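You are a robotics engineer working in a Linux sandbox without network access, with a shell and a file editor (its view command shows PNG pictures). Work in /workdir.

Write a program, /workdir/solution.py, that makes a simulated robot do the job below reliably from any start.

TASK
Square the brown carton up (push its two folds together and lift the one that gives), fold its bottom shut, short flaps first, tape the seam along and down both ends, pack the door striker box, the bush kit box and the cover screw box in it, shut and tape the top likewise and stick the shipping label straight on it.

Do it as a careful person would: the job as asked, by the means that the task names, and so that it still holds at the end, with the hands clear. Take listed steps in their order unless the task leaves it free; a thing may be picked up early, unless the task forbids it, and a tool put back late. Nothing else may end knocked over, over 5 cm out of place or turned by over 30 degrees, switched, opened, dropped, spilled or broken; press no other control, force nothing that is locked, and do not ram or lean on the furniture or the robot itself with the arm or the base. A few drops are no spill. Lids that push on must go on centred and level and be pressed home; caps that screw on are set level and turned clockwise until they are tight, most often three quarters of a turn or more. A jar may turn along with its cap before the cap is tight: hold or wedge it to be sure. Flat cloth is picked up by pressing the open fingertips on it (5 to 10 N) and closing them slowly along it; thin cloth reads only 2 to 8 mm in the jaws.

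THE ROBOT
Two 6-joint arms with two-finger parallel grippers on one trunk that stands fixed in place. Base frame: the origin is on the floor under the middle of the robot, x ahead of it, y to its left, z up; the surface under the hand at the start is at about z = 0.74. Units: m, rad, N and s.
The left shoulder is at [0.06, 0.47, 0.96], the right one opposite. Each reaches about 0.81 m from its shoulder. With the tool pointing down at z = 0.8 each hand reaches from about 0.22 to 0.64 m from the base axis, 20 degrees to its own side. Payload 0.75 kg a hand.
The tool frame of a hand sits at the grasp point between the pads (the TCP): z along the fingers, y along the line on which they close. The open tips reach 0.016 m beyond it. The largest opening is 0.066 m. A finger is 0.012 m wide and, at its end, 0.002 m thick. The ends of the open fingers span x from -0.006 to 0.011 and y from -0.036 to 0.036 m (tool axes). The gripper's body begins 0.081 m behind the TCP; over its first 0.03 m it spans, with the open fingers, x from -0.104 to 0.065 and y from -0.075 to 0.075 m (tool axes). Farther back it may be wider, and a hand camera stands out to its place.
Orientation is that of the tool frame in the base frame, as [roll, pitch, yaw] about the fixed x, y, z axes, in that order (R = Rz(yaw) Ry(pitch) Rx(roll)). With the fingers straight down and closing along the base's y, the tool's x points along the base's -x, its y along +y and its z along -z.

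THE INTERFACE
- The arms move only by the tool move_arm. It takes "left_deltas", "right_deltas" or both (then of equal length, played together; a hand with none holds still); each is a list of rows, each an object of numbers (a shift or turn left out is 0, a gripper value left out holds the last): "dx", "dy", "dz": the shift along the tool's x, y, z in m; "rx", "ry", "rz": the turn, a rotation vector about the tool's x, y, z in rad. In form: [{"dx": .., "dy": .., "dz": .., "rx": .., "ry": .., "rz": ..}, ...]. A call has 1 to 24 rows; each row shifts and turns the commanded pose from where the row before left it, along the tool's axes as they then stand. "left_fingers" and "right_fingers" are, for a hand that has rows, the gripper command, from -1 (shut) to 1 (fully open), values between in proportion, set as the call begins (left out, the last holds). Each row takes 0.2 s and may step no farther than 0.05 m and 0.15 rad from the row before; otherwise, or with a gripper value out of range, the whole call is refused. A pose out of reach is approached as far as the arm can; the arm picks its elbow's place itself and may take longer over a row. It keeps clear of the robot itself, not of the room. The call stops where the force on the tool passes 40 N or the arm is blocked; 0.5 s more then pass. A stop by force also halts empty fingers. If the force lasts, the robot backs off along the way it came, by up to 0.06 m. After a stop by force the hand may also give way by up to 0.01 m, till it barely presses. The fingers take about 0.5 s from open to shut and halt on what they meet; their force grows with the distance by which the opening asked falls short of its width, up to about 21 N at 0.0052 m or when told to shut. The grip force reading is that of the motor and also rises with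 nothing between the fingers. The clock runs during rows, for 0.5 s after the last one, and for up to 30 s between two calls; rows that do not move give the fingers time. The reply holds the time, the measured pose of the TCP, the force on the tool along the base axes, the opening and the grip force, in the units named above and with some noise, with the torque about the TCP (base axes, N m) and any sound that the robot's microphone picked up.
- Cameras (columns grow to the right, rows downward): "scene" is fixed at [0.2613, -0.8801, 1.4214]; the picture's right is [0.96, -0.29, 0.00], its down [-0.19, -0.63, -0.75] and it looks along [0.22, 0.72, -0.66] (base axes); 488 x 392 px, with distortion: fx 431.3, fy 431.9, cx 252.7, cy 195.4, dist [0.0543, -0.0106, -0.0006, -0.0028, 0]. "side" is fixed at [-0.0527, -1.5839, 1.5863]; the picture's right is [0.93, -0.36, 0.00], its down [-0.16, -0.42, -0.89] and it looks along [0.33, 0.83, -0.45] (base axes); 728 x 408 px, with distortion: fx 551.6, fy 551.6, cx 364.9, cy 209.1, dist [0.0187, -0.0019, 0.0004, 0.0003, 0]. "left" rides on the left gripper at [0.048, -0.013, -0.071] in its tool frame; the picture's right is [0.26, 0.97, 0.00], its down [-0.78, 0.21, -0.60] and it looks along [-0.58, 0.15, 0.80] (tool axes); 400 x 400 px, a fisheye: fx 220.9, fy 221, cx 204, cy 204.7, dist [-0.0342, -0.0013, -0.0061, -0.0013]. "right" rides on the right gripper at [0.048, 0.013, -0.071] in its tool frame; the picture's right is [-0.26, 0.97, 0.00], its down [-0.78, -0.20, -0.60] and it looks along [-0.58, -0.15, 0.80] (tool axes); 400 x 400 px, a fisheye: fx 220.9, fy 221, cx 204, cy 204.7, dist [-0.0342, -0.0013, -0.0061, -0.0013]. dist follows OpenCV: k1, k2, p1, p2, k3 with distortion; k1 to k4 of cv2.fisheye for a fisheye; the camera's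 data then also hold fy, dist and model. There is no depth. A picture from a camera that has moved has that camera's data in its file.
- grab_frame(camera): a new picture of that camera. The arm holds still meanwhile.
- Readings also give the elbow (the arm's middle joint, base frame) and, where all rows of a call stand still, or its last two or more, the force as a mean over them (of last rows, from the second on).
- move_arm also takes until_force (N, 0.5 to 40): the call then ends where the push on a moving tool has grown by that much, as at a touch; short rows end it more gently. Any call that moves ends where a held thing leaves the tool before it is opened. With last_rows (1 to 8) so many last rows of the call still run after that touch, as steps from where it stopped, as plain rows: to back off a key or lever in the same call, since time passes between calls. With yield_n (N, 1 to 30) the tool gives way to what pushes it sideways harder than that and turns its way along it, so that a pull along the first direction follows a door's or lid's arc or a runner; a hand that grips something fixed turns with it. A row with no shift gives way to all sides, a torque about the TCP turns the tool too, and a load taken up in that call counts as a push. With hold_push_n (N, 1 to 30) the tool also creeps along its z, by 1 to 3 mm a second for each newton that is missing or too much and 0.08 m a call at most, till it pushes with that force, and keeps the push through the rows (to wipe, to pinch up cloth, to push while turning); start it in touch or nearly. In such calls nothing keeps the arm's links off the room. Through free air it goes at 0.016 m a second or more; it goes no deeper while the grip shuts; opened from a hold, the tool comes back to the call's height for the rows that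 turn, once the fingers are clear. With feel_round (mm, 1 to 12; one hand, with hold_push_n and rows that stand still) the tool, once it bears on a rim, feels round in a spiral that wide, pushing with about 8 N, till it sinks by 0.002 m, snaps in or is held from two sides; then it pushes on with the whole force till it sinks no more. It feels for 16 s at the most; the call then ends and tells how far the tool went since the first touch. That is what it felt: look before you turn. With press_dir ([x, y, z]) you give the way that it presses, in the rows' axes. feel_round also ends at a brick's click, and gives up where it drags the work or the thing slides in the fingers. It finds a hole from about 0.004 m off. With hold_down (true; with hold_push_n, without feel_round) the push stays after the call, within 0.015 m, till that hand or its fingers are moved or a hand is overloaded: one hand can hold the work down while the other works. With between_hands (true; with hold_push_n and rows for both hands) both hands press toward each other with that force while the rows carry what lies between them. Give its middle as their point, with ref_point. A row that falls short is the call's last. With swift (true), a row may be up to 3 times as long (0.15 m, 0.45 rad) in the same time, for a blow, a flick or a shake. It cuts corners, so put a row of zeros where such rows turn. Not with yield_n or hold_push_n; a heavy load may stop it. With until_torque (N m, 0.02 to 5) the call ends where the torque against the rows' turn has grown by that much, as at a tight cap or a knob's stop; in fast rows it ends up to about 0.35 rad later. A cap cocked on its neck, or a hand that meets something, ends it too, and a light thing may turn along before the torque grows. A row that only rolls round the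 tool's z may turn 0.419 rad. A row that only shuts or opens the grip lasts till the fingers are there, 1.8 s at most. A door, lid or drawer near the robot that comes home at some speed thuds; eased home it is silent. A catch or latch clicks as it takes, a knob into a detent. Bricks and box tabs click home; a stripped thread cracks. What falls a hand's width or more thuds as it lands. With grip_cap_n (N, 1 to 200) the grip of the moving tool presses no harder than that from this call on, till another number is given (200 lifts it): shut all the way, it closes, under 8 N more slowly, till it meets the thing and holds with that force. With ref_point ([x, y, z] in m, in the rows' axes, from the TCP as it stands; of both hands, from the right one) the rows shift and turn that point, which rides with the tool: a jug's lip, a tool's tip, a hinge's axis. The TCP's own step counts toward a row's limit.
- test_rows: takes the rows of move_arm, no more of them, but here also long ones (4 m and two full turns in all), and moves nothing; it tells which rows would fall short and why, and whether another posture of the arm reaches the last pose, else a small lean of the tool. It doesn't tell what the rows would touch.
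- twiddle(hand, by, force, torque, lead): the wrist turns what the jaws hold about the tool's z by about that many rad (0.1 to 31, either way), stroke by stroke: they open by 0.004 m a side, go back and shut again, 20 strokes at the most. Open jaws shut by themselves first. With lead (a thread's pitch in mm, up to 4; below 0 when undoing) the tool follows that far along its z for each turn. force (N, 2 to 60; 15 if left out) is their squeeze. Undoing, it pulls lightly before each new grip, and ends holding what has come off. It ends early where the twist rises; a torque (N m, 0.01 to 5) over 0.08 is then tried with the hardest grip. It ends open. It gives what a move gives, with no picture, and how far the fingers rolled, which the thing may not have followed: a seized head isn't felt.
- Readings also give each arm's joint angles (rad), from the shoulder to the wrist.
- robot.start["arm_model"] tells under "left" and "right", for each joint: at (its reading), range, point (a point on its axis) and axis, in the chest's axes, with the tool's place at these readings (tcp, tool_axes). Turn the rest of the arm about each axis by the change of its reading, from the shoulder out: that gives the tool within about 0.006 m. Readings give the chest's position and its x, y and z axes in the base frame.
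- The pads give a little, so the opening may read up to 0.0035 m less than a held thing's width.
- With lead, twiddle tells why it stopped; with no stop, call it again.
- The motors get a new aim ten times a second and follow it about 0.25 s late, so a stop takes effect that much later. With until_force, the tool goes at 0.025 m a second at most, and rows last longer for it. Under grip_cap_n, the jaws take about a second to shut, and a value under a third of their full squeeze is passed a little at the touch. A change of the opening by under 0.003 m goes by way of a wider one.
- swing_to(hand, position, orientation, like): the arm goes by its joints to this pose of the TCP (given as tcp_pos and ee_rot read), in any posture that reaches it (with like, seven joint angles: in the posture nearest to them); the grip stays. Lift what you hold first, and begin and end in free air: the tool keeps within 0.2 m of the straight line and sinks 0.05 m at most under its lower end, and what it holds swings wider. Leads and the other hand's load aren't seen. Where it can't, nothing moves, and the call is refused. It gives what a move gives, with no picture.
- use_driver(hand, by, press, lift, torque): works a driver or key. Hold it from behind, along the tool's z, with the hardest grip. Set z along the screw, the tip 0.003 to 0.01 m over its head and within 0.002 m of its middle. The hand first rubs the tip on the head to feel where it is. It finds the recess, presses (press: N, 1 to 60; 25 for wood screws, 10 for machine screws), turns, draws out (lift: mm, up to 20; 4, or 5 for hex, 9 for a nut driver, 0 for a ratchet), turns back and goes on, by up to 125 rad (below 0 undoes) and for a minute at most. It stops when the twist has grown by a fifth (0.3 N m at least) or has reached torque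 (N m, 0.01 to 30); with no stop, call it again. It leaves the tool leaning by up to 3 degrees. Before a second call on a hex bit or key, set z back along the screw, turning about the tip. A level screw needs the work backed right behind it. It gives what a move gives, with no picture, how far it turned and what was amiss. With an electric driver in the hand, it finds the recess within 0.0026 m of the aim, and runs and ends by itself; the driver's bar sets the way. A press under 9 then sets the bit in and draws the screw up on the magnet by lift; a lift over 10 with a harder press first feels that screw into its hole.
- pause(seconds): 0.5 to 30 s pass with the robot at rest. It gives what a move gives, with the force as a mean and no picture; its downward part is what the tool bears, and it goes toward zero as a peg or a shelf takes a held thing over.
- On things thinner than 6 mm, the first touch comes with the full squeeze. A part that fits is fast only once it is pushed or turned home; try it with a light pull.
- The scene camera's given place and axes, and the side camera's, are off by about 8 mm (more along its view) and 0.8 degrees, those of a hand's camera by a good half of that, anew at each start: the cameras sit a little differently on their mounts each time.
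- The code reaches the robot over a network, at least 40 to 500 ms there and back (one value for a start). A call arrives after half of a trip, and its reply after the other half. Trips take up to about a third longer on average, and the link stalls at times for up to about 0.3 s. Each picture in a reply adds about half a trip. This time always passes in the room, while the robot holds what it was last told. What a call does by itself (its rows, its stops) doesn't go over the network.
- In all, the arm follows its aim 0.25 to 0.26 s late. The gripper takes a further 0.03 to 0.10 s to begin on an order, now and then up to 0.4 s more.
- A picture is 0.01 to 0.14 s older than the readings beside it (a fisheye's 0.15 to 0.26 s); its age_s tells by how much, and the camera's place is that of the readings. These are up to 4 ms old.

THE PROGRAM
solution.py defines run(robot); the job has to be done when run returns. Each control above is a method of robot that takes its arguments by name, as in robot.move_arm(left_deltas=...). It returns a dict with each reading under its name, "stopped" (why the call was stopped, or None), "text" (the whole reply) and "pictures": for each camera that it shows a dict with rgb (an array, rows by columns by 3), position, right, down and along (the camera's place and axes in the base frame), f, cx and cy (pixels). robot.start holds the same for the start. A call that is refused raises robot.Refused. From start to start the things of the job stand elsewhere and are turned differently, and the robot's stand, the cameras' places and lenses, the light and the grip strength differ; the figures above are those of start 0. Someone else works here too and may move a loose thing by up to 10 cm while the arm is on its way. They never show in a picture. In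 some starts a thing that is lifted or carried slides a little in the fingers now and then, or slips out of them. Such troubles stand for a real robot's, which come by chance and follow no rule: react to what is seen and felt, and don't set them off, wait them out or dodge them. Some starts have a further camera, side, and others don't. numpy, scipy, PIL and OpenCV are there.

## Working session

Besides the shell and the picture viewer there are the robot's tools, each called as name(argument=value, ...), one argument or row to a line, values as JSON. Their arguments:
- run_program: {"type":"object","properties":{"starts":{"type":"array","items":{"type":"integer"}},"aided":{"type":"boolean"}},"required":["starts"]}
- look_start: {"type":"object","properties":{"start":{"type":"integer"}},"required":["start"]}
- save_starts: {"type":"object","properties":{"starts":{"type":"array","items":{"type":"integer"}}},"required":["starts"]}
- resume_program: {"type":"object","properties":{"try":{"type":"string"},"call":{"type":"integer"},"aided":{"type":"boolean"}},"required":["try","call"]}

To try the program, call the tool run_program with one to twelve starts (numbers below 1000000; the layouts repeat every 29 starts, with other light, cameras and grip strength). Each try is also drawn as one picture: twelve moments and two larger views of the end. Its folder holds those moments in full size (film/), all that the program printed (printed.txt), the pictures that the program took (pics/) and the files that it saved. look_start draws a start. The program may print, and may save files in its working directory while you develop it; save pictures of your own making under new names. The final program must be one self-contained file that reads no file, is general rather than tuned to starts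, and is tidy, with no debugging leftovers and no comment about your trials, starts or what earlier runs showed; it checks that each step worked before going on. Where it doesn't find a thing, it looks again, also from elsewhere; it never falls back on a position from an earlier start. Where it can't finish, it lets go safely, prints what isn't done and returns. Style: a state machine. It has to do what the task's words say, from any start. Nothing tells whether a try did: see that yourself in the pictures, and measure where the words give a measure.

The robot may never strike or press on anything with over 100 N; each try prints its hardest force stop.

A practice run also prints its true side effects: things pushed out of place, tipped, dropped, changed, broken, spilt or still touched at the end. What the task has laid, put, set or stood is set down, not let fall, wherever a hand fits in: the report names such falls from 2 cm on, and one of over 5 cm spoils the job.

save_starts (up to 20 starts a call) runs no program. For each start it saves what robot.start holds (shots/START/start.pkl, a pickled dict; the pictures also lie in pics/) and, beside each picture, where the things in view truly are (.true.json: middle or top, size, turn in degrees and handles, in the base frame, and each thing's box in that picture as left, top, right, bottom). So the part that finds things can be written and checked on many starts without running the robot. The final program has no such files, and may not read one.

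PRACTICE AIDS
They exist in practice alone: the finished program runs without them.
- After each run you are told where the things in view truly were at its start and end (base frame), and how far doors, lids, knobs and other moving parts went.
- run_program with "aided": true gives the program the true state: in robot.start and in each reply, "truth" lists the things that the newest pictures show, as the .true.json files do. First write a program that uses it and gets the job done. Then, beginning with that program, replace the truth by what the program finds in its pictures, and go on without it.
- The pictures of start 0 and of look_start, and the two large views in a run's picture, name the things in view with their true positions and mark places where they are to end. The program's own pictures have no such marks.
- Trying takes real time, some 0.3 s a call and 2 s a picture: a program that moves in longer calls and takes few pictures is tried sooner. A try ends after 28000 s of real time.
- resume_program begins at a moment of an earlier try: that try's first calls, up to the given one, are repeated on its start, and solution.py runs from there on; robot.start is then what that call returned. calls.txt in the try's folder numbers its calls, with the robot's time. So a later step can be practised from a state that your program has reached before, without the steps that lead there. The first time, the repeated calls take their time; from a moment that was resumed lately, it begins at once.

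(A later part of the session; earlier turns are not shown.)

```bash
cd /workdir && sed -n 420,960p src/i_job.py | head -c 29500
```

```text
        self.travel(goals)
        self.go({hand: path[1] for hand, path in paths.items()})
        self.settle(*self.both)
        self.go({hand: path[2:-5] for hand, path in paths.items()}, 0.055)
        self.move({hand: path[-5:-3] for hand, path in paths.items()}, 0.04)       # a stop means that the carton is down
        self.move({hand: path[-3:] for hand, path in paths.items()}, 0.055)
        self.note(CARTON, end)

    # ------------------------------------------------------------ folding shut

    def fold_short_flaps(self):
        """Both at once, and far down, so that they stay nearly level."""
        top = self.top
        paths = {hand: [short_flap(hand, top, 0, 0.035)] + [short_flap(hand, top, a) for a in (*range(0, 121, 15), 133)]
                 for hand in self.both}
        self.grip({hand: 0 for hand in self.both})
        with self.supposing({CARTON: []}):
            goals = self.entries(paths)
        self.travel(goals)
        self.go({hand: path[1:] for hand, path in paths.items()}, 0.07)
        self.wait(10)
        self.snap()  # DEV
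        self.go({hand: path[-2:4:-1] + [path[5] + Z * 0.07 - top.R @ Y * hand.sign * 0.08] for hand, path in paths.items()}, 0.08)
        self.grip({hand: OPEN for hand in self.both})
        self.sight_carton((0, 82, 0, 82))
        return self.fold_long_flaps

    def fold_long_flaps(self):
        top, left, right = self.top, self.left, self.right
        self.grip({left: 0.04, right: OPEN})
        with self.supposing({CARTON: []}):
            goals = self.entries({right: [wedge(top, 0.12), wedge(top, 0)], left: pinching(left, top)})
        self.travel(goals)
        self.go({left: pinching(left, top)[1:3], right: [wedge(top, 0.06), wedge(top, 0.025)]}, 0.1)
        self.settle(left, right)
        self.take_flap(left)
        self.snap()  # DEV
        self.go({right: wedge(top, -0.018)}, 0.05)
        self.go({left: [pinch(left, top, a).pushing(-3 * Z) for a in (15, 30, 45, 55)]}, 0.08)
        self.snap()  # DEV
        self.go({right: wedge(top, 0.12)}, 0.1, {right: 0.04})
        self.go({left: [pinch(left, top, a).pushing(-3 * Z) for a in (70, 80)]}, 0.08)
        with self.supposing({CARTON: []}):
            goals = self.entries({right: pinching(right, top)})
        self.travel(goals)
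        self.go({right: pinching(right, top)[1:3]}, 0.1)
        self.settle(right)
        self.take_flap(right)
        angles = (15, 30, 45, 60, 70, 80)
        self.go({right: [pinch(right, top, a).pushing(-Z) for a in angles],
                 left: [pinch(left, top, 80).pushing(-3 * Z * (1 - a / 80)) for a in angles]}, 0.08)
        self.wait(4)
        self.snap()  # DEV
        self.go({left: [pinch(left, top, a) for a in (68, 55)]}, 0.1)
        self.grip({left: 0.02})
        self.go({left: [pinch(left, top, 48, 0.05), pinch(left, top, 48, 0.06) + Z * 0.05]}, 0.1)
        self.flaps = vec(45, 85, 80, 85) * DEG
        self.note(CARTON, self.places[CARTON])
        self.enter({left: [seam_hold(top, 35, 0.03) + Z * 0.03, seam_hold(top, 90), side_hold(top)]}, [CARTON], {left: OPEN})
        self.go({left: seam_hold(top, 35, 0.03)})
        self.go({left: [seam_hold(top, a, 0, force) for a, force in ((45, 0), (60, 3), (75, 5), (80, 5))]}, 0.05)
        self.snap()  # DEV
        self.grip({right: 0.008})
        self.go({right: pinch(right, top, 78, 0.06)}, 0.1)
        self.go({left: seam_hold(top, 90, 0, 15), right: pinch(right, top, 78, 0.1) + Z * 0.05}, 0.06)
        return self.take_gun

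    def take_flap(self, hand):
        self.grip({hand: 0})
        print('   flap gap', hand.gap)  # DEV
        if not 0.001 < hand.gap < 0.008:
            raise Trouble('the fingers missed the flap')

    # ------------------------------------------------------------ taping

    def roller(self, y, z, tilt, push=(0, 0, 0)):
        return (gun_on_seam(self.top, y, z, tilt) @ self.gun_grip).pushing(self.top.R @ push)

    def roller_at(self):
        return self.top.inv(self.right.at(self.right.bears_at))

    @contextmanager
    def level_wrist(self):
        """Keeps the right forearm from rolling while the wrist passes through straight."""
        self.right.stride[3] = 0.01
        try:
            yield
        finally:
            self.right.stride[3] = self.right.stride[0]

    def choose_tipping_place(self):
        """Where the lying gun can be rolled onto its roll by bending the wrist alone."""
        def cost(option):
            heading, far, lying = option
            with self.level_wrist():
                effort = self.cost({self.right: [tipped(lying, a) @ GUN_GRIP for a in range(0, 91, 15)]}, ['bench', GUN], 0.02)
            gun = balls(lying, GUN_BALLS)
            space = min(self.room.distance(gun, ['bench', GUN]), Block(STATION, (0.16, 0.6, 0.1)).distance(gun))
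            return effort + abs(heading + 15) / 10 + 30 * abs(far - 0.53) + 500 * max(0, 0.015 - space)

        foot = vec(*self.right.foot(self.right.shoulder)[:2], BENCH + GUN_HEIGHT + GUN_GRIP.p[2])
        return min(((heading, far, put(GUN_GRIP.p, foot + rz(heading * DEG) @ X * far, rz((heading + 92) * DEG)))
                    for heading in (-38, -32, -25, -15, -5) for far in (0.5, 0.53)), key=cost)[2]

    def gun_posture(self, pose):
        for turn in turns(0, 41, 4):
            for q in self.right.solutions(Pose(pose.p, rz(turn) @ pose.R)):
                if q[4] > 0 and q[5] > 0:
                    return q
        raise Trouble('the tape gun is out of reach')

    def bear_gun(self, lifted):
        inward = self.gun_grip.inv
        load = (0.65, inward(0.01, 0, 0)) if lifted else (0.2, np.zeros(3))
        self.right.carry(balls(inward, GUN_BALLS), load, inward(ROLLER if lifted else HUB))
        self.gun_lifted = lifted

    def grip_gun(self):
        """Grips the lying gun by its handle after a last look from close by, and returns its frame."""
        right = self.right
        self.grip({right: OPEN})
        for place in self.approaches(right, GUN):
            self.travel({right: self.gun_posture((place + Z * (GUN_HEIGHT + 0.09)) @ GUN_GRIP)})
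        gun = self.places[GUN] + Z * GUN_HEIGHT
        self.go({right: [gun @ GUN_GRIP + Z * 0.06, gun @ GUN_GRIP]}, 0.08, {right: 0.05})
        self.settle(right)
        self.grip({right: 0})
        if abs(right.gap - 0.02) > 0.005:
            raise Trouble('the fingers missed the tape gun')
        self.gun_grip, self.room[GUN] = GUN_GRIP + (gun.inv(right.at.p) - GUN_GRIP.p) * (1, 0, 1), []
        self.bear_gun(False)
        return gun

    def leave_gun(self, gun):
        self.release(self.right, 0.05)
        self.note(GUN, on_bench(*flat_values(gun)))
        self.go({self.right: self.right.aim + Z * 0.09}, grips={self.right: OPEN})
        if not self.measure(GUN, [self.picture(RIGHT)]):
            self.sight(GUN)

    def slide_gun(self, back):
        """Slides the lying gun from its own place to the tipping place, or back. It is drawn clear before it turns."""
        drawn = self.gun_home @ Pose(-X * 0.03)
        way = [self.gun_home, drawn, put(HUB, drawn(HUB), self.tipping_place.R), self.tipping_place][::-1 if back else 1]
        self.go({self.right: [gun @ self.gun_grip for gun in way[1:]]}, 0.08)
        self.leave_gun(way[-1])

    def gun_lies_at(self, gun):
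        return self.places[GUN].near(gun - Z * GUN_HEIGHT, 0.025, 12)

    def allow_for_slip(self):
        """Measures with the hand's own camera how the gun sits in the fingers."""
        seen = gun_in_hand(self.picture(RIGHT), GUN_GRIP)
        if seen is None:
            raise Trouble('the tape gun sits askew in the fingers')
        self.gun_grip = seen.inv
        self.bear_gun(True)

    def tip_gun(self, angles):
        """Rolls the gun on the rim of its roll. The rows step over the posture in which the wrist is straight."""
        right = self.right
        with self.level_wrist():
            track = self.tracks({right: [tipped(self.tipping_place, a) @ self.gun_grip for a in angles]}, 0.08)[right]
        coarse = [right.goal, *map(first, track)]
        fine = np.linspace(coarse[:-1], coarse[1:], 12, axis=1).reshape(-1, 6)
        bends = np.round((fine[:, 4] + right.trim[4]) / 0.14)
        if not self.play({right: [(q,) for q in fine[np.diff(bends, append=np.inf) != 0]]}):
            raise Trouble('the tape gun does not tip')

    def take_gun(self):
        """Slides the gun to where it can be tipped, grips it afresh and rolls it up onto its roll."""
        left, right = self.left, self.right
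        if not left.busy:
            hold = side_hold(self.top)
            self.enter({left: [hold + Z * 0.05, hold]}, [CARTON], {left: 0.003})
            self.go({left: [hold, hold.pushing(-HOLDING * Z)]}, 0.06)
        self.sight_carton((88, 90, 88, 90))
        if not (self.gun_home and self.gun_lies_at(self.tipping_place)):
            gun = self.grip_gun()
            self.gun_home, self.tipping_place = self.gun_home or gun, self.choose_tipping_place()
            self.slide_gun(back=False)
        self.grip_gun()
        self.go({right: self.tipping_place @ self.gun_grip}, 0.05)
        self.say('grasp', 0)  # DEV
        self.tip_gun(range(10, 91, 10))
        self.bear_gun(True)
        self.go({right: [right.aim + Z * 0.03, self.roller(-0.19, -0.025, 56)]}, 0.07)
        self.allow_for_slip()
        self.say('up')  # DEV
        return self.tape_near_end

    def bear_on_end(self, y, stages, force):
        """Presses the roller on an end wall at y through stages of (z, tilt), while the left hand
        holds the carton against it. Returns the y at which the roller bears."""
        hold = self.left.aim.pushing(self.top.R @ vec(0, -np.clip(force, -5, 5), -HOLDING))
        self.go({self.right: [self.roller(y, *stage, vec(0, 1, 0.15) * force) for stage in stages], self.left: [hold] * len(stages)}, 0.035)
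        self.say('roll')  # DEV
        return self.roller_at()[1]

    def press_tape(self, y, stage, forces):
        """Presses harder and harder till the tape is heard to take or the gun prises the jaws open."""
        self.heard = ''
        for force in forces:
            felt = self.bear_on_end(y, [stage], force)
            if 'rip' in self.heard or self.right.gap > 0.025:
                break
        return felt

    def tape_near_end(self):
        """Sticks the tape on at the foot of its leg, then rolls up the wall where that was felt."""
        leg = NEAR_LEG[self.middle]
        self.go({self.right: self.roller(-ON_WALL - 0.007, *leg[0])}, 0.05)
        self.settle(self.right)
        wall = self.press_tape(-ON_WALL, leg[0], range(3, 16, 2))
        if 'rip' not in self.heard:
            raise Trouble('the tape does not take on the carton')
        edge = self.bear_on_end(wall, leg, 7)
        self.bear_on_end(edge - 0.004, leg[-1:], 0)
        self.note(CARTON, self.places[CARTON] @ Pose(Y * np.clip(wall + ON_WALL - 0.002, -0.012, 0.012)))
        return self.tape_seam

    def roll_to(self, y):
        """Rolls along the seam at the height at which the roller was felt to bear."""
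        _, start, level = self.roller_at()
        self.heard = ''
        self.go({self.right: [self.roller(along, level, 0, Y - 13 * Z) for along in (start + 0.005, y)]}, 0.035)
        self.say('roll')  # DEV
        if 'rip' not in self.heard or 'snap' in self.heard:
            raise Trouble('the tape does not run on along the seam')

    def tape_seam(self):
        """The roller rounds the edges without pressure. Half-way, the tape holds the flaps and the left hand makes way."""
        left, right, roller = self.left, self.right, self.roller
        self.go({right: [roller(-ON_WALL - 0.006, 0.026, 56), roller(-0.11, 0.028, 0)]}, 0.05)
        self.allow_for_slip()
        self.go({right: [roller(-0.093, 0.024, 0), roller(-0.093, 0.012, 0, Y - 10 * Z)]}, 0.04)
        self.say('land')  # DEV
        self.roll_to(0)
        if not self.flaps_stuck:
            self.go({left: left.aim.pushing() + Z * 0.02}, 0.05)
            self.go({left: side_hold(self.top) + Z * 0.02}, 0.1, {left: 0.003})
            self.go({left: side_hold(self.top).pushing(-HOLDING * Z)}, 0.05)
            self.flaps_stuck = True
        self.roll_to(0.103)
        return self.tape_far_end

    def tape_far_end(self):
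        right, roller, wall, leg = self.right, self.roller, ON_WALL, FAR_LEG[self.middle]
        self.go({right: [roller(0.103, 0.026, -5), roller(0.108, 0.028, -76), roller(wall + 0.006, 0.026, -76)]}, 0.06)
        self.allow_for_slip()
        self.go({right: roller(wall + 0.006, *leg[0])}, 0.04)
        self.settle(right)
        self.say('round')  # DEV
        for stage, least in zip(leg, (5, 7, 7)):
            wall = self.press_tape(wall, stage, range(-least, -14, -3))
        return self.lay_gun_down if 'snap' in self.heard else self.cut_tape

    def cut_tape(self):
        """Tips the blade onto the tape; failing that, draws the tape over it."""
        for y, tilt, force in ((ON_WALL, -38, 5), (ON_WALL + 0.005, -33, 8), (0.15, -35, 0), (0.18, -35, 0), (0.22, -35, 0)):
            self.bear_on_end(y, [(-0.046, tilt)], -force)
            if 'snap' in self.heard:
                self.bear_on_end(y + 0.012, [(-0.046, tilt)], 0)
                return self.lay_gun_down
        raise Trouble('the tape was not heard to part')

    def lay_gun_down(self):
        right, lying, roller = self.right, self.tipping_place, self.roller
        _, y, z = self.roller_at()
        clear = np.sign(y) * 0.025 * (z < 0)
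        away = roller(np.clip(y + clear, -0.2, 0.15), 0.045, np.interp(y, (-ON_WALL, ON_WALL), (56, -15)))
        self.go({right: [right.aim.pushing() + self.top.R @ Y * clear, away, roller(-0.2, 0.045, 56)]}, 0.1)
        with suppress(Trouble):
            self.allow_for_slip()
        self.gun_grip = grip = put(self.gun_grip.inv(HUB), HUB, GUN_GRIP.R)
        self.go({right: [tipped(lying, 90) @ grip + Z * 0.03, tipped(lying, 90) @ grip]}, 0.08)
        self.bear_gun(False)
        self.tip_gun(range(80, -1, -10))
        self.leave_gun(lying)
        return self.check_tape if self.flaps_stuck else self.take_gun

    def right_gun(self):
        """Finds a gun that has left the fingers and brings it, step by step, to lie as it is gripped."""
        right, (place, rest) = self.right, self.sight_fallen_gun()
        if rest is HUB_UP and any(place.near(good, 0.06, 25) for good in (CLEARING, self.gun_home, self.tipping_place)):
            self.note(GUN, place)
            return self.check_tape if self.flaps_stuck else self.take_gun
        ways = flipping_ways(place) if rest is HUB_DOWN and place.near(CLEARING, 0.06, 25) else clearing_ways(place, rest)
        back, up = Pose(-Z * 0.05), Z * 1.3 * self.room[GUN][0].half[2]
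        paths = [[way[0] @ back + up, way[0] @ back, *way] for way in ways]
        with self.supposing({GUN: []}):
            path = next((path for most in (5, 15) for path in paths if self.cost({right: path}, ['bench']) < most), paths[0])
            goals = self.entries({right: path}, ['bench'])
        self.travel(goals)
        self.go({right: path[1:3]}, 0.08)
        self.grip({right: 0})
        self.go({right: path[3:]}, 0.08)
        self.snap()  # DEV
        self.grip({right: OPEN})
        self.go({right: [path[-1] @ back, path[-1] @ back + Z * 0.05]}, 0.04)
        return self.right_gun

    def check_tape(self):
        self.go({self.left: self.left.aim.pushing() + Z * 0.05}, 0.06)
        self.grip({self.left: OPEN})
        self.bring_to_station(SHUT, 0.025, 8)
        self.enter(self.each(facing_end, self.top))
        views, leg = [*self.views, *map(self.picture, HANDS)], 0.05 if self.setbacks['check_tape'] < 2 else 0.034
        lines = [(-0.1 * Y, 0.1 * Y, Z)] + [(end * OUTER_LONG - Z * 0.013, end * OUTER_LONG - Z * leg, end) for end in (-Y, Y)]
        seam, near_end, far_end = (taped(views, self.top, *line) for line in lines)
        if seam and near_end and not far_end:
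            self.turn_round()
        if not (seam and near_end and far_end):
            raise Trouble('the tape has a gap')
        self.flaps_stuck = False
        self.achieve('tape the top' if self.packed else 'tape the bottom')
        return self.put_gun_back if self.packed else self.turn_over

    def turn_round(self):
        """Turns the shut carton end for end, if there is room, with a fingertip near two opposite corners.
        The tape takes best on the end where the gun begins."""
        start, z = self.places[CARTON], self.height - 0.02
        if self.room.distance(np.array([[*start(0, 0, 0.03), 0.145]]), ['bench', CARTON]) > 0:
            for spot, inward, heading in (((-0.045, OUTER_LONG + 0.004, z), -Y, 70), ((MID_WIDE + 0.006, 0.085, z), -X, 180)):
                places = [self.places[CARTON].toward(start @ Pose(R=rz(heading * DEG)), s) for s in np.linspace(0, 1, 9)]
                paths = {hand: self.push_plan(hand, CARTON, [own_end(hand, p) for p in places], vec(*spot), inward, 2)[1] for hand in self.both}
                if not all(paths.values()):
                    raise Trouble('the carton cannot be turned round')
                self.push_along(CARTON, paths, places[-1])
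                self.sight_carton(SHUT)
            self.note(CARTON, self.places[CARTON] @ Pose(R=rz(np.pi)))
            self.bring_to_station(SHUT, 0.015, 5)

    def put_gun_back(self):
        self.grip_gun()
        self.slide_gun(back=True)
        if not self.gun_lies_at(self.gun_home):
            raise Trouble('the tape gun is not back in its place')
        self.achieve('put the tape gun back')
        return self.make_room_for_label

    # ------------------------------------------------------------ packing

    def turn_over(self):
        """One hand is open and one shut, so that the carton is borne at three points and cannot swing round."""
        end = self.packing_place
        self.clamp_along(self.each(turning_over, self.places[CARTON], end, self.turning_height(end)), end, 0.003)
        self.middle, self.opening = UPRIGHT, np.pi - self.opening
        return self.pack

    def lies_inside(self, name):
        """Whether the left hand's camera sees the colour of a box on the carton's floor."""
        carton = self.places[CARTON]
        floor = carton(level_grid((-0.07, -0.105), (0.07, 0.105), 0.002, 0.035))
        looks = (self.look(self.left, carton.p, 0.33, slope, [CARTON]) for slope in (88, 75))
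        for view in chain([self.picture(LEFT)], looks):
            print('   inside', view.sample(colour_mask(view, BOXES[name][0]), floor).sum())  # DEV
            if view.sample(colour_mask(view, BOXES[name][0]), floor).sum() > 40:
                return True
        return False

    def pack(self):
        left, carton = self.left, self.sight_carton((0, 0, 0, 0))
        if not carton.near(self.packing_place, 0.035, 15):
            self.shift_carton(self.packing_place)
            return self.pack
        self.travel({self.right: self.rest[self.right]})
        waiting = [name for name in BOXES if name not in self.packed]
        cost, name = min(((max(self.best_grip(left, name, self.places[name], packing_grips)[0], 2.5), name) for name in waiting), key=first)
        if cost > 6:
            if not self.park(waiting, Block(carton, (0.2, 0.29, 0.1)).footprint()):
                raise Trouble(f'the {name} cannot be taken from where it is')
            return self.pack
        grip = self.pick(left, name, packing_grips)
        down = slot(carton, self.sizes[name], grip, SLOTS[name])
        with self.supposing({CARTON: []}):
            goals = self.entries({left: [down + Z * 0.2, down]}, ['bench'])
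        self.travel(goals)
        self.settle(left)
        self.go({left: down + Z * 0.04}, 0.08)
        self.move({left: down}, 0.03)
        self.release(left, min(OPEN, self.sizes[name][1] + 0.012))
        self.go({left: [down + Z * 0.03, down + Z * 0.2]}, 0.08)
        if not self.lies_inside(name):
            raise Trouble(f'the {name} is not in the carton')
        self.packed.append(name)
        self.achieve(f'pack the {name}')
        return self.set_at_station if len(self.packed) == len(BOXES) else self.pack

    # ------------------------------------------------------------ labelling

    def label_plan(self, place):
        """The best way to label a carton that stands at a place: (cost, grip, the left hand's way to peel the label)."""
        top, plans = place + Z * 2 * UPRIGHT, []
        with self.supposing({CARTON: bulk(CARTON, place, self.height)}):
            for skew, roll in product((-30, -45, -60, -72), (90, -90)):
                grip = label_grip(skew, roll)
                cost = self.cost({self.left: laying(top, grip)}, [CARTON], 0) + abs(skew + 45) / 30
                for tilt in (20, 30, 40):
                    path = peeling(self.places['label'], grip, tilt)
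                    plans.append((cost + self.cost({self.left: path}, ['label'], 0.03) + tilt / 10 - 2, grip, path))
        return min(plans, key=first)

    def make_room_for_label(self):
        now = self.places[CARTON]
        if self.label_plan(now)[0] > 4:
            others = [STATION + vec(x, y, 0) for x, y in ((-0.03, -0.03), (-0.04, -0.08), (-0.02, -0.13), (0.04, -0.08))]
            place = min([now] + [p for p in others if self.room.space(bulk(CARTON, p)[0], [CARTON]) > 0.04],
                        key=lambda p: self.label_plan(p)[0] + 30 * p.apart(now)[0])
            if place is not now:
                self.shift_carton(place)
                self.sight_carton(SHUT)
        return self.take_label

    def take_label(self):
        left = self.left
        self.sight('label')
        _, self.label_grip, path = self.label_plan(self.places[CARTON])
        self.enter({left: path}, ['label'], {left: 0.03})
        self.go({left: path[1]})
        self.settle(left)
        self.go({left: path[2]}, 0.04)
        self.grip({left: 0})
        self.go({left: path[3:]}, 0.04)
        left.carry(balls(self.label_grip.inv, np.c_[np.vstack(drooping_label_faces(Pose(), 0.02)), np.zeros(16)]))
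        return self.lay_label

    def lay_label(self):
        """Measures how the label hangs in the fingers, lays it on the carton and hands it over to the right hand."""
        left, right, top = self.left, self.right, self.top
        self.enter({left: laying(top, self.label_grip), right: watching(top)}, [CARTON], {right: OPEN})
        view, held = self.picture(RIGHT), left.at @ self.label_grip.inv

        def slip(v):
            return put(LABEL_END, LABEL_END + v[:3], rz(v[3]))

        fit = Fit([view], 'white', lambda v: drooping_label_faces(held @ slip(v) @ Pose(R=rx(v[4])), v[5]),
                  (0, 0, 0, 0, 0, 0.018), (0.008, 0.008, 0.002, 0.15, 0.05, 0.008))
        print('   label', fit.share, fit.counts, fit.values.round(4))  # DEV
        if fit.share < 0.5:
            raise Trouble('the label is not in the fingers')
        path = laying(top, slip(fit.values * (1, 1, 0, 1, 0, 0)).inv @ self.label_grip)
        self.go({left: path[1]}, 0.05)
        self.settle(left)
        self.go({left: path[2]}, 0.03)
        self.go({right: pat(top, 0.04, 0.03)}, grips={right: 0.036})
        self.go({right: [pat(top, 0.04, 0, 5), pat(top, 0.04, 0.012), pat(top, 0.02, 0.012), pat(top, 0.02, 0, 5)]}, 0.05)
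        self.release(left, 0.008)
        self.go({left: path[3]}, 0.03)
        self.go({left: path[4]})
        return self.press_label

    def press_label(self):
        top = self.top
        for x in np.linspace(0.045, -0.045, 10):
            self.go({self.right: [self.right.aim.pushing() + Z * 0.01, pat(top, x, 0.01), pat(top, x, 0, 6), pat(top, x, 0, 6)]}, 0.06)
        self.go({self.right: [pat(top, -0.045, 0.03), watching(top)[0]]}, grips={self.right: OPEN})
        view = self.picture(RIGHT)
        self.sight_carton(SHUT)
        seat = label_seat(self.top) - Z * FEEDER[2]
        fit, place = fit_place([view], 'white', label_faces, seat)
        print('   stuck', fit.share, place.apart(seat), self.robot.T.get('shipping label'))  # DEV
        if fit.share < 0.6 or place.apart(seat)[1] > 6 * DEG:
            raise Trouble('the label does not lie flat and straight')
        self.stand_back()
        self.achieve('stick the label on')
        return None

    # ------------------------------------------------------------ the machine

    def achieve(self, goal):
        if goal in self.goals:
            self.goals.remove(goal)
            self.visits.clear()
            self.setbacks.clear()

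    def let_go(self, hands):
        """Puts a box back that is still held, and takes some hands off the work."""
        if self.box_in_hand and self.box_in_hand[0].gap > 0.02:
            self.set_down(*self.box_in_hand)
        self.move({hand: hand.aim.pushing() for hand in hands})
        for hand in hands:
            self.release(hand, min(hand.gap + 0.02, OPEN))
        self.move({hand: hand.aim @ Pose(-Z * 0.045) + Z * 0.02 for hand in hands}, 0.05)
        self.grip({hand: OPEN for hand in hands})

    def recover(self):
        """Frees the hands, finds what was lost and chooses the state from which to try again."""
        failed = self.failed
        taping = failed in (self.take_gun, self.tape_near_end, self.tape_seam, self.tape_far_end, self.cut_tape, self.lay_gun_down, self.right_gun)
        if taping:
            self.move({self.left: self.left.aim, self.right: self.right.aim.pushing()})
        if self.gun_lifted and self.right.gap > 0.012:
            return self.lay_gun_down
        self.gun_lifted = False
        if taping:
            self.let_go([self.right])
            return self.right_gun if self.gun_home else self.take_gun
        self.let_go(self.both)
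        for name in (GUN, *BOXES):
            if self.room.get(name) == [] and name not in self.packed:
                self.sight(name)
        if failed in (self.make_room, self.square_up):
            self.sight(FLAT_CARTON)
            return self.make_room
        if failed in (self.break_creases, self.fold_short_flaps, self.fold_long_flaps):
            return self.set_at_station
        return {self.check_tape: self.take_gun, self.lay_label: self.take_label}.get(failed, failed)

    def give_up(self):
        if self.gun_lifted:
            with suppress(Exception):
                self.lay_gun_down()
        with suppress(Exception):
            self.let_go(self.both)
            self.stand_back()

    def step(self, state):
        name = state.__name__
        self.visits[name] += 1
        if self.visits[name] > 16 or self.setbacks[name] > 3:
            return self.give_up
        try:
            return state()
        except Exception as trouble:
            print(f'{name}: {trouble}')
            self.trouble()  # DEV
            self.setbacks[name] += 1
            if state != self.recover:
                self.failed = state
            return self.recover

    def run(self):
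        state = self.survey
        while state:
            state = self.step(state)
        print(f"Not done: {', '.join(self.goals)}." if self.goals else 'The job is done.')


def run(robot):
    Job(robot).run()
```

```bash
cd /workdir && sed -n 420,960p src/i_job.py | tail -c +29501; cat src/wrap.py
```

```text
# ================= development wrapper =================
import pickle, time, sys, types, traceback, os, io
np.set_printoptions(linewidth=220, suppress=True)
class _Pk(pickle.Pickler):
    def persistent_id(s,o):
        if isinstance(o,type) and globals().get(o.__name__) is o and o.__module__==Pose.__module__: return o.__name__
class _Un(pickle.Unpickler):
    def persistent_load(s,n): return globals()[n]
class Proxy:
    def __init__(s,r): s.r=r; s.start=r.start; s.Refused=r.Refused; s.n=0; s.last=None; s.T={}; s.t0=time.time(); s.t=r.start['t']
    def __getattr__(s,k):
        def f(**a):
            if time.time()-s.t0>float(CFG.get('limit',1300)) and k not in('grab_frame','pause'): raise KeyboardInterrupt('DEV real-time limit')
            s.n+=1
            if int(CFG.get('skip',0)): CFG['skip']=int(CFG['skip'])-1; return s.start
            try: s.last=getattr(s.r,k)(**a)
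            except s.Refused as e: s.n-=1; k=='swing_to' or print('   REFUSED',k,str(e)[:150]); raise
            s.t=s.last.get('t',s.t)
            for t in s.last.get('truth') or []: s.T[t['name']]=t
            return s.last
        return f
def _tr(T):
    o=[]
    for t in sorted(T or [],key=lambda t:t['name']):
        n=t['name']
        if 'now' in t:
            if abs(t['now'])>=1 and n[-9:]!='back wall': o.append(''.join(w[0] for w in n.split()[2:])+'=%g'%t['now'])
        elif n=='brown carton': o.append(f"yaw{t['yaw']:g} tilt{t['tilt']}")
        elif n=='brown carton inside': o.append('in'+str(t.get('centre') or t.get('top')).replace(' ',''))
        elif 'tape' in n and 'gun' not in n: o.append(str({k:v for k,v in t.items() if k!='box'})[:200])
    return ' '.join(o)
def _i(v,k=1): return '('+','.join('%d'%round(x*k) for x in v)+')'
HANDLE_T=vec(-0.0934,-0.0170,0.0000)
class Dev(Job):
    def __init__(s,robot):
        super().__init__(Proxy(robot)); s.log=[]; s.t0=time.time(); s.name=''; s.k=0
    def take(s,reply):
        moved=s.__dict__.pop('moved')
        aims={h:h.aim for h in moved}; gaps={h:h.gap for h in moved}
        super().take(reply)
        extra=[l[:160] for l in reply['text'].split('\n') if l and not l.startswith(('t:','left_','right_','chest','right joints','left joints','stops so far'))]
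        stack=traceback.extract_stack()
        line=[f.lineno-LINE0 for f in stack if f.filename==Job.run.__code__.co_filename and LINE0<f.lineno<LINE1][-1:]
        text=' '.join(['  #%d L%s'%(s.robot.n,line[0] if line else ''),*(h.side[0]+_i(aims[h].p,1e3)+'e'+_i(h.at.p-aims[h].p,1e3)+'F'+_i(h.force)+'g%.1f'%(h.gap*1e3) for h in moved),*extra])
        kind=''.join(f.name[0] for f in stack if f.name in('travel','settle'))
        if moved:
            with open('moves.txt','a') as f: f.write(text+' '+kind+'\n')
            s.log.append(dict(kind='move',n=s.robot.n,state=s.name,q={k:h.q for k,h in s.hands.items()},at={k:(h.at.p,h.at.R) for k,h in s.hands.items()}))
        if moved and s.name in CFG.get('v','') and not kind or reply['stopped'] or any('heard' in l and l.replace('rip','').strip(' ,')!='heard:' or 'short' in l for l in extra): print(text)
    def picture(s,cam):
        v=super().picture(cam); s.logpic(cam,v.pose); return v
    def logpic(s,cam,pose=None):
        r=s.robot.last; pose=pose or s.right.at@s.right.lens
        s.log.append(dict(kind='pic',cam=cam,n=s.robot.n,state=s.name,pic=r['pictures'][cam],truth=r.get('truth'),q={k:h.q for k,h in s.hands.items()},errors={k:h.errors for k,h in s.hands.items()},gap={k:h.gap for k,h in s.hands.items()},mount=(pose.p,pose.R)))
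    def snap(s,*cams):
        for c in cams or ['scene']: s.picture(c)
        print('  #%d T'%s.robot.n,_tr(s.robot.last.get('truth')))
    def true_gun(s):
        t={t['name']:t for t in s.robot.last.get('truth') or []}.get('red tape gun')
        if not t: return None
        g=s.right.at@s.gun_grip.inv; c=vec(*t['centre'])
        def miss(v): R=rot(v)@g.R; return np.r_[(c+R@HANDLE_T-t['handles'][0])/.0005,(np.arccos(np.clip(R[2,2],-1,1))/DEG-t['tilt'])/.4,wrap(np.arctan2(R[1,0],R[0,0])-t['yaw']*DEG)/DEG/.4*np.hypot(*R[:2,0]),v/.1]
        return Pose(c,rot(least_squares(miss,np.zeros(3)).x)@g.R)
    def say(s,t,pic=True):
        o=''
        if pic:
            View(s.robot.grab_frame(camera=RIGHT)['pictures'][RIGHT]); s.logpic(RIGHT); g=s.true_gun(); i=s.robot.T.get('brown carton inside')
            if g:
                top=Pose((*(i.get('centre') or i['top'])[:2],s.top.p[2]),s.top.R); e=(s.right.at@s.gun_grip.inv).inv@g
                o='true'+_i(top.inv(g(ROLLER)),1e3)+' rot'+_i(rotvec(e.R)/DEG)
        print('   %-7s'%t,_i(s.roller_at(),1e3),o,'F'+_i(s.top.R.T@s.right.force),'g%.1f'%(s.right.gap*1e3),s.heard*(t=='roll'))
    nf=0
    def trouble(s):
        s.nf+=1; print('   at',type(sys.exc_info()[1]).__name__,[(f.name,f.lineno-LINE0) for f in traceback.extract_tb(sys.exc_info()[2])][1:4]); s.snap(*s.fixed,*HANDS); s.k+=1; s.save('trouble'); print('[%d] trouble #%d'%(s.k,s.robot.n))
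    def err(s,name):
        t=s.robot.T.get({FLAT_CARTON:'brown carton',GUN:'red tape gun','label':'shipping label'}.get(name,name)); p=s.places.get(name)
        if t and p is not None: return _i(p.p[:2]-t['centre'][:2],1e3)+'%.1f'%(wrap(p.yaw-(t['yaw']+90*(name=='label'))*DEG,np.pi*(1+(name in(FLAT_CARTON,GUN))))/DEG)
    def measure(s,name,views):
        ok=super().measure(name,views); p=s.places[name]; print('  #%d measure'%s.robot.n,name,ok,_i(p.p[:2],1e3),'%.0f'%(p.yaw/DEG),'err',s.err(name)); return ok
    def measure_carton(s,views,*a,**k):
        ok=super().measure_carton(views,*a,**k); p=s.places[CARTON]
        print('  #%d carton'%s.robot.n,ok,_i(p.p[:2],1e3),'%.1f'%(p.yaw/DEG),'op%.0f'%(s.opening/DEG),_i(s.flaps/DEG),'| T',_tr(s.robot.last.get('truth'))); return ok
    def learn_arms(s):
        super().learn_arms(); print('  learnt',s.err(FLAT_CARTON),*(_i(h.errors,1e3) for h in s.both))
    def save(s,name):
        d={k:v for k,v in s.__dict__.items() if k not in('robot','log','t0','reply')}; d['failed']=s.name if name=='trouble' else s.failed and s.failed.__name__
        with open('ck%02d.pkl'%s.k,'wb') as f: _Pk(f).dump((s.robot.n,name,d))
        pickle.dump(s.log,open('log.pkl','wb'))
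    def step(s,state):
        s.k+=1; s.name=state.__name__; s.save(s.name)
        print('[%d] %s #%d t%.0f r%.0f'%(s.k,s.name,s.robot.n,s.robot.t,time.time()-s.t0))
        if s.k>s.k0+1 and s.name in CFG.get('stop','').split(',') or s.nf>int(CFG.get('fails',0)): s.snap(*s.fixed); return None
        return super().step(state)
HOOK
def run(robot):
    o=sys.stdout; sys.stdout=open('out.txt','w',buffering=1); j=Dev(robot); state=None
    try:
        if robot.start['t']>0:
            n,name,d=_Un(open('/workdir/resume.pkl','rb')).load(); j.__dict__.update(d); j.robot.n=n; j.k-=1; j.failed=getattr(j,d['failed'] or j.name); name=name.replace('trouble','recover')
            for h in j.both:
                if 'skip' not in CFG and norm(h.reading.p-robot.start[h.side+'_tcp_pos'])>0.004: raise Exception('STATE MISMATCH %s'%[_i(robot.start[h.side+'_tcp_pos']-h.reading.p,1e3) for h in j.both])
                h.read(robot.start)
            state=getattr(j,CFG.get('at',name))
        j.k0=j.k; j.nf=0; state=state or j.survey
        while state: state=j.step(state)
    except BaseException:
        print('\n'.join(l[:170] for l in traceback.format_exc(limit=-4).split('\n') if '^^' not in l)); j.snap(*j.fixed); j.k+=1; j.save('end'); print('[%d] end #%d'%(j.k,j.robot.n))
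    finally:
        pickle.dump(j.log,open('log.pkl','wb')); print('END t%.0f r%.0f'%(j.robot.t,time.time()-j.t0),'left:',len(j.goals)); sys.stdout=o
```

```bash
cd /workdir && cat src/h_poses.py
```

```text
# ---------------------------------------------------------------- where the hands go

STATION = on_bench(0.375, -0.09, 30 * DEG)      # where both arms reach all of the seam
STANDING = on_bench(0.375, -0.09, 0)            # where the carton is first stood up
CLEARING = on_bench(0.42, -0.52, 45 * DEG)      # where there is room to turn a fallen gun
OUTER_LONG, MID_WIDE, FLOOR = HALF_LONG + CARD, HALF_WIDE + CARD / 2, 2 * CARD
SQUARING = ((2, 22), (6, 22), (10, 20), (15, 18), (22, 15), (30, 12), (45, 8), (60, 5), (72, 4))    # degrees, N
GUN_GRIP = Pose((-0.047, -0.018, 0.002), aim(180, 90))
# The roller's heights on the end walls and the gun's tilts: as level as there is room for, or it twists in the fingers.
NEAR_LEG = {BOTTOM_UP: ((-0.046, 64), (-0.037, 66), (-0.003, 75)), UPRIGHT: ((-0.046, 54), (-0.037, 60), (-0.003, 75))}
FAR_LEG = {BOTTOM_UP: ((-0.007, -84), (-0.026, -84), (-0.046, -83)), UPRIGHT: ((-0.007, -77), (-0.025, -71), (-0.045, -64))}
ON_WALL, HOLDING = OUTER_LONG + 0.0115, 18      # the roller's place at the ends; the left hand's force meanwhile
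FINGERTIPS = np.array([(0.0025 + x * (0.0085 + 0.29 * h), y * (0.002 + 0.46 * h), TIP[2] - h)
                       for h in np.linspace(0, 0.03, 31) for x in np.linspace(-1, 1, 17) for y in (-1, 1)])
LOW_AIMS = ((85, 0), (85, 90), (85, -90), (65, 90), (65, -90), (60, 0), (50, 90), (50, -90), (40, 0))     # dip, roll
FLAT_HALF = vec(HALF_LONG + HALF_WIDE, LONG_HINGE + FLAP, 0)


def own_end(hand, frame):
    """A carton's frame, turned so that y points to this hand's end."""
    return frame @ Pose(R=rz(0 if hand.side == LEFT else np.pi))


def end_corner(dip):
    """The edge of the fingertips that leads when the hand dips."""
    return TIP + X * (-0.006 if dip > 0 else 0.011)


def nudging(point, inward, R):
    """Shut fingers against a low edge, just above its foot at `point`; None if they would ride up on it."""
    skin = FINGERTIPS @ R.T
    height, lead = skin[:, 2] - skin[:, 2].min(), skin @ inward
    if lead[height < 0.008].max() - lead[height < 0.001].max() > 0.0065:
        return None
    side = np.cross(Z, inward)
    return Pose(point - inward * lead[height < 0.005].max() - side * (side @ R @ TIP) + Z * (0.0015 - skin[:, 2].min()), R)


def edge_push(hand, places, spot, inward, dip, roll, force):
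    """Fingers that come down beside a spot on the edge of a thing and go along with it through some places."""
    turned = [(place(spot), place.R @ inward) for place in places]
    poses = [nudging(point, way, aim(hand.heading(point), dip, roll)) for point, way in turned]
    if None in poses:
        return None
    before, after = poses[0] - turned[0][1] * 0.01, poses[-1] - turned[-1][1] * 0.008
    pushing = (pose.pushing((way - 0.4 * Z) * force) for pose, (_, way) in zip(poses, turned))
    return [before + Z * 0.05, before, poses[0], *pushing, poses[-1], after, after + Z * 0.07]


def top_drag(hand, start, end, dip, roll):
    """Fingers that press on a point of a thing's top and draw it along."""
    down, drawn = (put(end_corner(dip), point, aim(hand.heading(start), dip, roll)) for point in (start, end))
    return [down + Z * 0.05, down, down.pushing(-8 * Z), drawn.pushing(3 * unit(end - start) - 8 * Z), drawn, drawn + Z * 0.07]


def fold_hold(hand, frame, opening, slant, force=0.0, out=0.0):
    """Shut fingers in the crease of one fold; `slant` is their angle to the long walls, in degrees."""
    corner = Y * HALF_LONG + vec(np.sin(opening * DEG), np.cos(opening * DEG), 0) * HALF_WIDE
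    outward = unit(corner) * hand.sign
    R = axes(vec(-np.sin(slant * DEG), -hand.sign * np.cos(slant * DEG), 0), x=Z)
    pose = frame @ put(TIP + X * 0.0025, corner * hand.sign + outward * (0.002 + out), R)
    return pose.pushing(-force * frame.R @ outward)


def lying_hold(hand, place, opening, force=0.0, out=0.0):
    slant = 54 - 0.1 * opening if hand.side == LEFT else 68 - 0.55 * opening
    return fold_hold(hand, lying_frame(place, opening * DEG), opening, slant, force, out)


def standing_hold(hand, place, opening, force=0.0, out=0.0):
    """The carton stands bottom up; the line between the held folds keeps its direction as it opens."""
    def slope(a):
        return np.arctan2(HALF_WIDE * np.sin(a * DEG), HALF_LONG + HALF_WIDE * np.cos(a * DEG))

    turn = slope(90) - slope(opening)
    frame = place @ Pose(Z * BOTTOM_UP, rz(turn) @ rx(np.pi))
    return fold_hold(hand, frame, opening, (15 if hand.side == LEFT else 0) - hand.sign * turn / DEG, force, out)


def standing_up(hand, flat, place):
    opening, force = SQUARING[-1]
    first = lying_frame(flat, opening * DEG)
    over, last = Pose(place(0, 0, 0.22), first.R), place @ Pose(Z * 0.2, rx(np.pi))
    lying, slant = lying_hold(hand, flat, opening, force), 20 if hand.side == LEFT else 10
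    return [lying + Z * 0.1] + [fold_hold(hand, over.toward(last, s), 85, slant, force) for s in np.linspace(0, 1, 7)] \
        + [standing_hold(hand, place, 90, force)]


def clamp(hand, frame, force, dip, out=0.0):
    """Open fingers against a short wall; the frame is in the carton's middle."""
    s, edge = -hand.sign, end_corner(dip)
    pose = frame @ put(edge, (0, s * (OUTER_LONG + out), -edge[0]), aim(-90 * s, dip))
    return pose.pushing(-s * force * frame.R @ Y)


def clamped_way(hand, stages):
    """Comes down, clamps the carton, takes it through stages of (frame, force, dip) and leaves it."""
    (start, _, dip), (end, _, last_dip) = stages[0], stages[-1]
    return [clamp(hand, start, 0, dip, 0.05) + Z * 0.04, clamp(hand, start, 0, dip, 0.02), clamp(hand, start, 0, dip),
            *(clamp(hand, *stage) for stage in stages), clamp(hand, end, 0, last_dip),
            clamp(hand, end, 0, last_dip, 0.025), clamp(hand, end, 0, last_dip, 0.06) + Z * 0.05]


def turning_over(hand, start, end, height):
    low, high = BOTTOM_UP - 0.012, UPRIGHT + 0.012
    turning = [(end @ Pose(Z * height, ry(-a * DEG)), 9, np.interp(a, (0, 150, 180), (25, -25, -45))) for a in range(0, 181, 15)]
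    setting = [(end @ Pose(Z * (high + z), ry(np.pi)), force, -48) for z, force in ((0.012, 8), (0.002, 6))]
    return clamped_way(hand, [(start + Z * low, 9, 25), (start + Z * (low + 0.02), 9, 25), *turning, *setting])


def shifting(hand, start, end, middle, force):
    frames = [start.toward(end, s) + Z * (middle + 0.018) for s in np.linspace(0, 1, 5)]
    return clamped_way(hand, [(frame, force, 30) for frame in (frames[0] - Z * 0.008, *frames, frames[-1] - Z * 0.008)])


def short_flap(hand, top, angle, off=0.0):
    """Shut fingers on the outside of the short flap at this hand's end."""
    hinge = Pose((0, HALF_LONG, -0.005), rx(angle * DEG))
    dip = np.interp(angle, (0, 90, 135), (25, 48, 62))
    return own_end(hand, top) @ put(TIP, hinge(0, 0.007 + off, 0.06), aim(-90, dip, -45 * hand.sign))


def pinch(hand, top, angle, out=0.0):
    """Fingers on the end of a long flap: the far one for the left hand, the near one for the right."""
    hinge = own_end(hand, top) @ Pose((MID_WIDE, 0, -0.002), ry(-angle * DEG))
    return hinge @ put(TIP, (0, 0.085 + out, 0.058), aim(-90, 1 + 4 * hand.sign))


def pinching(hand, top):
    return [pinch(hand, top, 0, 0.07) + Z * 0.02, pinch(hand, top, 0, 0.045), *(pinch(hand, top, a) for a in (0, 40, 80))]


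def wedge(top, z):
    """Open fingers between the edges of the short flaps, to keep them down."""
    return top @ put(TIP, (-0.028, 0, z), aim(180, 96))


def seam_hold(top, angle, off=0.0, force=0.0):
    """One open finger of the left hand on the far flap; when that is shut, the other is on the near flap."""
    hinge = Pose((MID_WIDE, 0.07, -0.002), ry(-angle * DEG))
    pose = top @ put(TIP + Y * 0.034, hinge(0.002 + 0.005 * angle / 90 + off, 0, 0.044), aim(-90, 56))
    return pose.pushing(-force * top.R @ hinge.R @ X)


def side_hold(top):
    return top @ put(TIP, (0.055, 0.03, 0.001), aim(-150, 45))


def gun_on_seam(top, y, z, tilt):
    """The gun with its roller over the seam; `tilt` leans its nose from straight down toward +y."""
    return top @ put(ROLLER, (0, y, z), rx(tilt * DEG) @ axes(-X, x=-Z))


def facing_end(hand, top):
    """From here a hand's camera sees the end wall between the open fingers."""
    return [own_end(hand, top) @ put(TIP, (0, OUTER_LONG + 0.07, 0.01), aim(-90, 55))]


def tipped(lying, angle):
    """The gun on its way from lying on its side to standing on its roll."""
    R = lying.R @ ry(angle * DEG / 4) @ rx(-angle * DEG)
    rim = HUB - Z * 0.024 + 0.053 * unit(vec(np.sin(angle * DEG / 4), np.sin(angle * DEG) + 1e-6, 0))
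    gun = put(rim, lying(rim), R)
    feet = np.array([rim, (-0.04, 0.022, -GUN_HEIGHT), (0.05, 0.04, -GUN_HEIGHT), (0.15, -0.05, -GUN_HEIGHT)])
    return gun + Z * (BENCH - gun(feet)[:, 2].min())


def on_handle(rest, *grips):
    return [Pose(rest(along, GUN_GRIP.p[1], 0), aim(0, dip - np.arcsin(rest.R[2, 0]) / DEG, roll))
            for along, dip in grips for roll in (0, 180)]


def clearing_ways(place, rest):
    """Ways to slide a fallen gun to the clearing and to lean it, if it stands on edge, till it will lie hub up."""
    arrived, side = Pose(CLEARING.p, place.R), rest.R[1, 2]
    places = [arrived.toward(CLEARING, s) for s in np.linspace(0, 1, 5)]
    places += [CLEARING @ put(-Y * side * 0.027, -Y * side * 0.027, rx(side * a)) for a in turns(15, 46, 15)]
    return [[place @ Pose(grip.p, rx(lean * DEG) @ grip.R), *(p @ grip for p in places)] for lean in (0, -15, 15, -30, 30)
            for grip in on_handle(rest, (-0.062, 72), (-0.062, 60), (-0.075, 90), (-0.09, 105), (-0.07, 45))]


def flipping_ways(place):
    """Ways to lift a gun that lies hub down by its tail, so that it swings into line with the fingers, and to roll it over."""
    up = place.R @ vec(0.12, 0, 0.3)
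    return [[place @ grip, *(place @ grip @ Pose(R=rz(s * a)) + up for a in turns(0, 181, 90)), place @ grip @ Pose(R=rz(np.pi)) + Z * 0.006]
            for grip in on_handle(HUB_DOWN, (-0.12, 50)) for s in (1, -1)]


def box_grip(size, way, dip, shift, skew=0):
    return Pose(R=rz(way * DEG)) @ put(TIP, (shift, 0, size[2] - 0.015), aim(skew, dip))


def aligned(grip):
    """A box turns square to the jaws as they shut on it."""
    return put(TIP, grip(TIP), rz(np.arctan(grip.R[0, 1] / grip.R[1, 1])) @ grip.R)


def packing_grips(size):
    """Grips with which the hand and its cameras fit between the upright flaps."""
    return [box_grip(size, way, 65, max(size[0] / 2 - 0.028, 0.005)) for way in (0, 180)]


def fetching_grips(size):
    end = size[0] / 2 - 0.018
    return [box_grip(size, way, dip, shift, skew) for way in (0, 180) for skew in (0, -15, 15)
            for dip, shift in ((80, 0), (80, -0.018), (80, 0.018), (60, 0), (60, -0.018), (45, -end), (30, -end))]


def slot(carton, size, grip, y):
    """Where the hand lets a box go: as low as the flaps' rim lets its housing come. At the ends it leans inward."""
    tilt, forward = np.sign(y) * 19 * DEG, Pose(R=rz(0 if grip.R[0, 2] > 0 else np.pi)) @ grip
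    lift = FLOOR + size[1] / 2 * abs(np.sin(tilt)) + 0.001
    pose = carton @ Pose((0.034 - forward(TIP)[0], y, lift), rx(tilt)) @ forward
    housing = pose([(-0.111, side, -0.093) for side in (-0.021, 0.021)])[:, 2].min()
    return pose + Z * max(0, BENCH + UPRIGHT + BOTTOM_UP - housing)


def label_grip(skew, roll):
    """Fingers on a corner of the label's free end, one above the other."""
    return put(TIP + X * 0.0025, LABEL_END + Y * 0.016, aim(skew, 0, roll))


def raised(label, tilt, lift=0.0, ahead=0.0):
    """The frame of a label whose free end is bent up and lifted."""
    return label @ put(LABEL_END, LABEL_END + (ahead, 0, lift), ry(tilt * DEG))


def peeling(feeder, grip, tilt):
    label = feeder + Z * FEEDER[2]
    pose, back = raised(label, tilt) @ grip, -(label @ grip).R[:, 2]
    return [pose + back * 0.05 + Z * 0.04, pose + back * 0.035, pose,
            *(raised(label, tilt + 5, *lift) @ grip for lift in ((0.03, 0.005), (0.06, 0.02), (0.11, 0.01)))]


def label_seat(top):
    """Where the label belongs: on the middle of the far top flap, along the carton."""
    return top @ Pose(X * 0.038, rz(-np.pi / 2))


def laying(top, grip):
    low = raised(label_seat(top), 12, 0.016) @ grip
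    return [low + Z * 0.06, low + Z * 0.025, low, low @ Pose(-Z * 0.045), low @ Pose(-Z * 0.07) + Z * 0.08]


def pat(top, x, z=0.0, force=0.0):
    return (label_seat(top) @ put(end_corner(60), (x, 0, z), aim(180, 60))).pushing(-force * Z)


def watching(top):
    """The right hand's way from where it sees the label to where it presses it."""
    return [label_seat(top) @ put(LENS[RIGHT].p, (0.15, 0, 0.2), aim(180, 58)), pat(top, 0.04, 0.03), pat(top, -0.045)]
```

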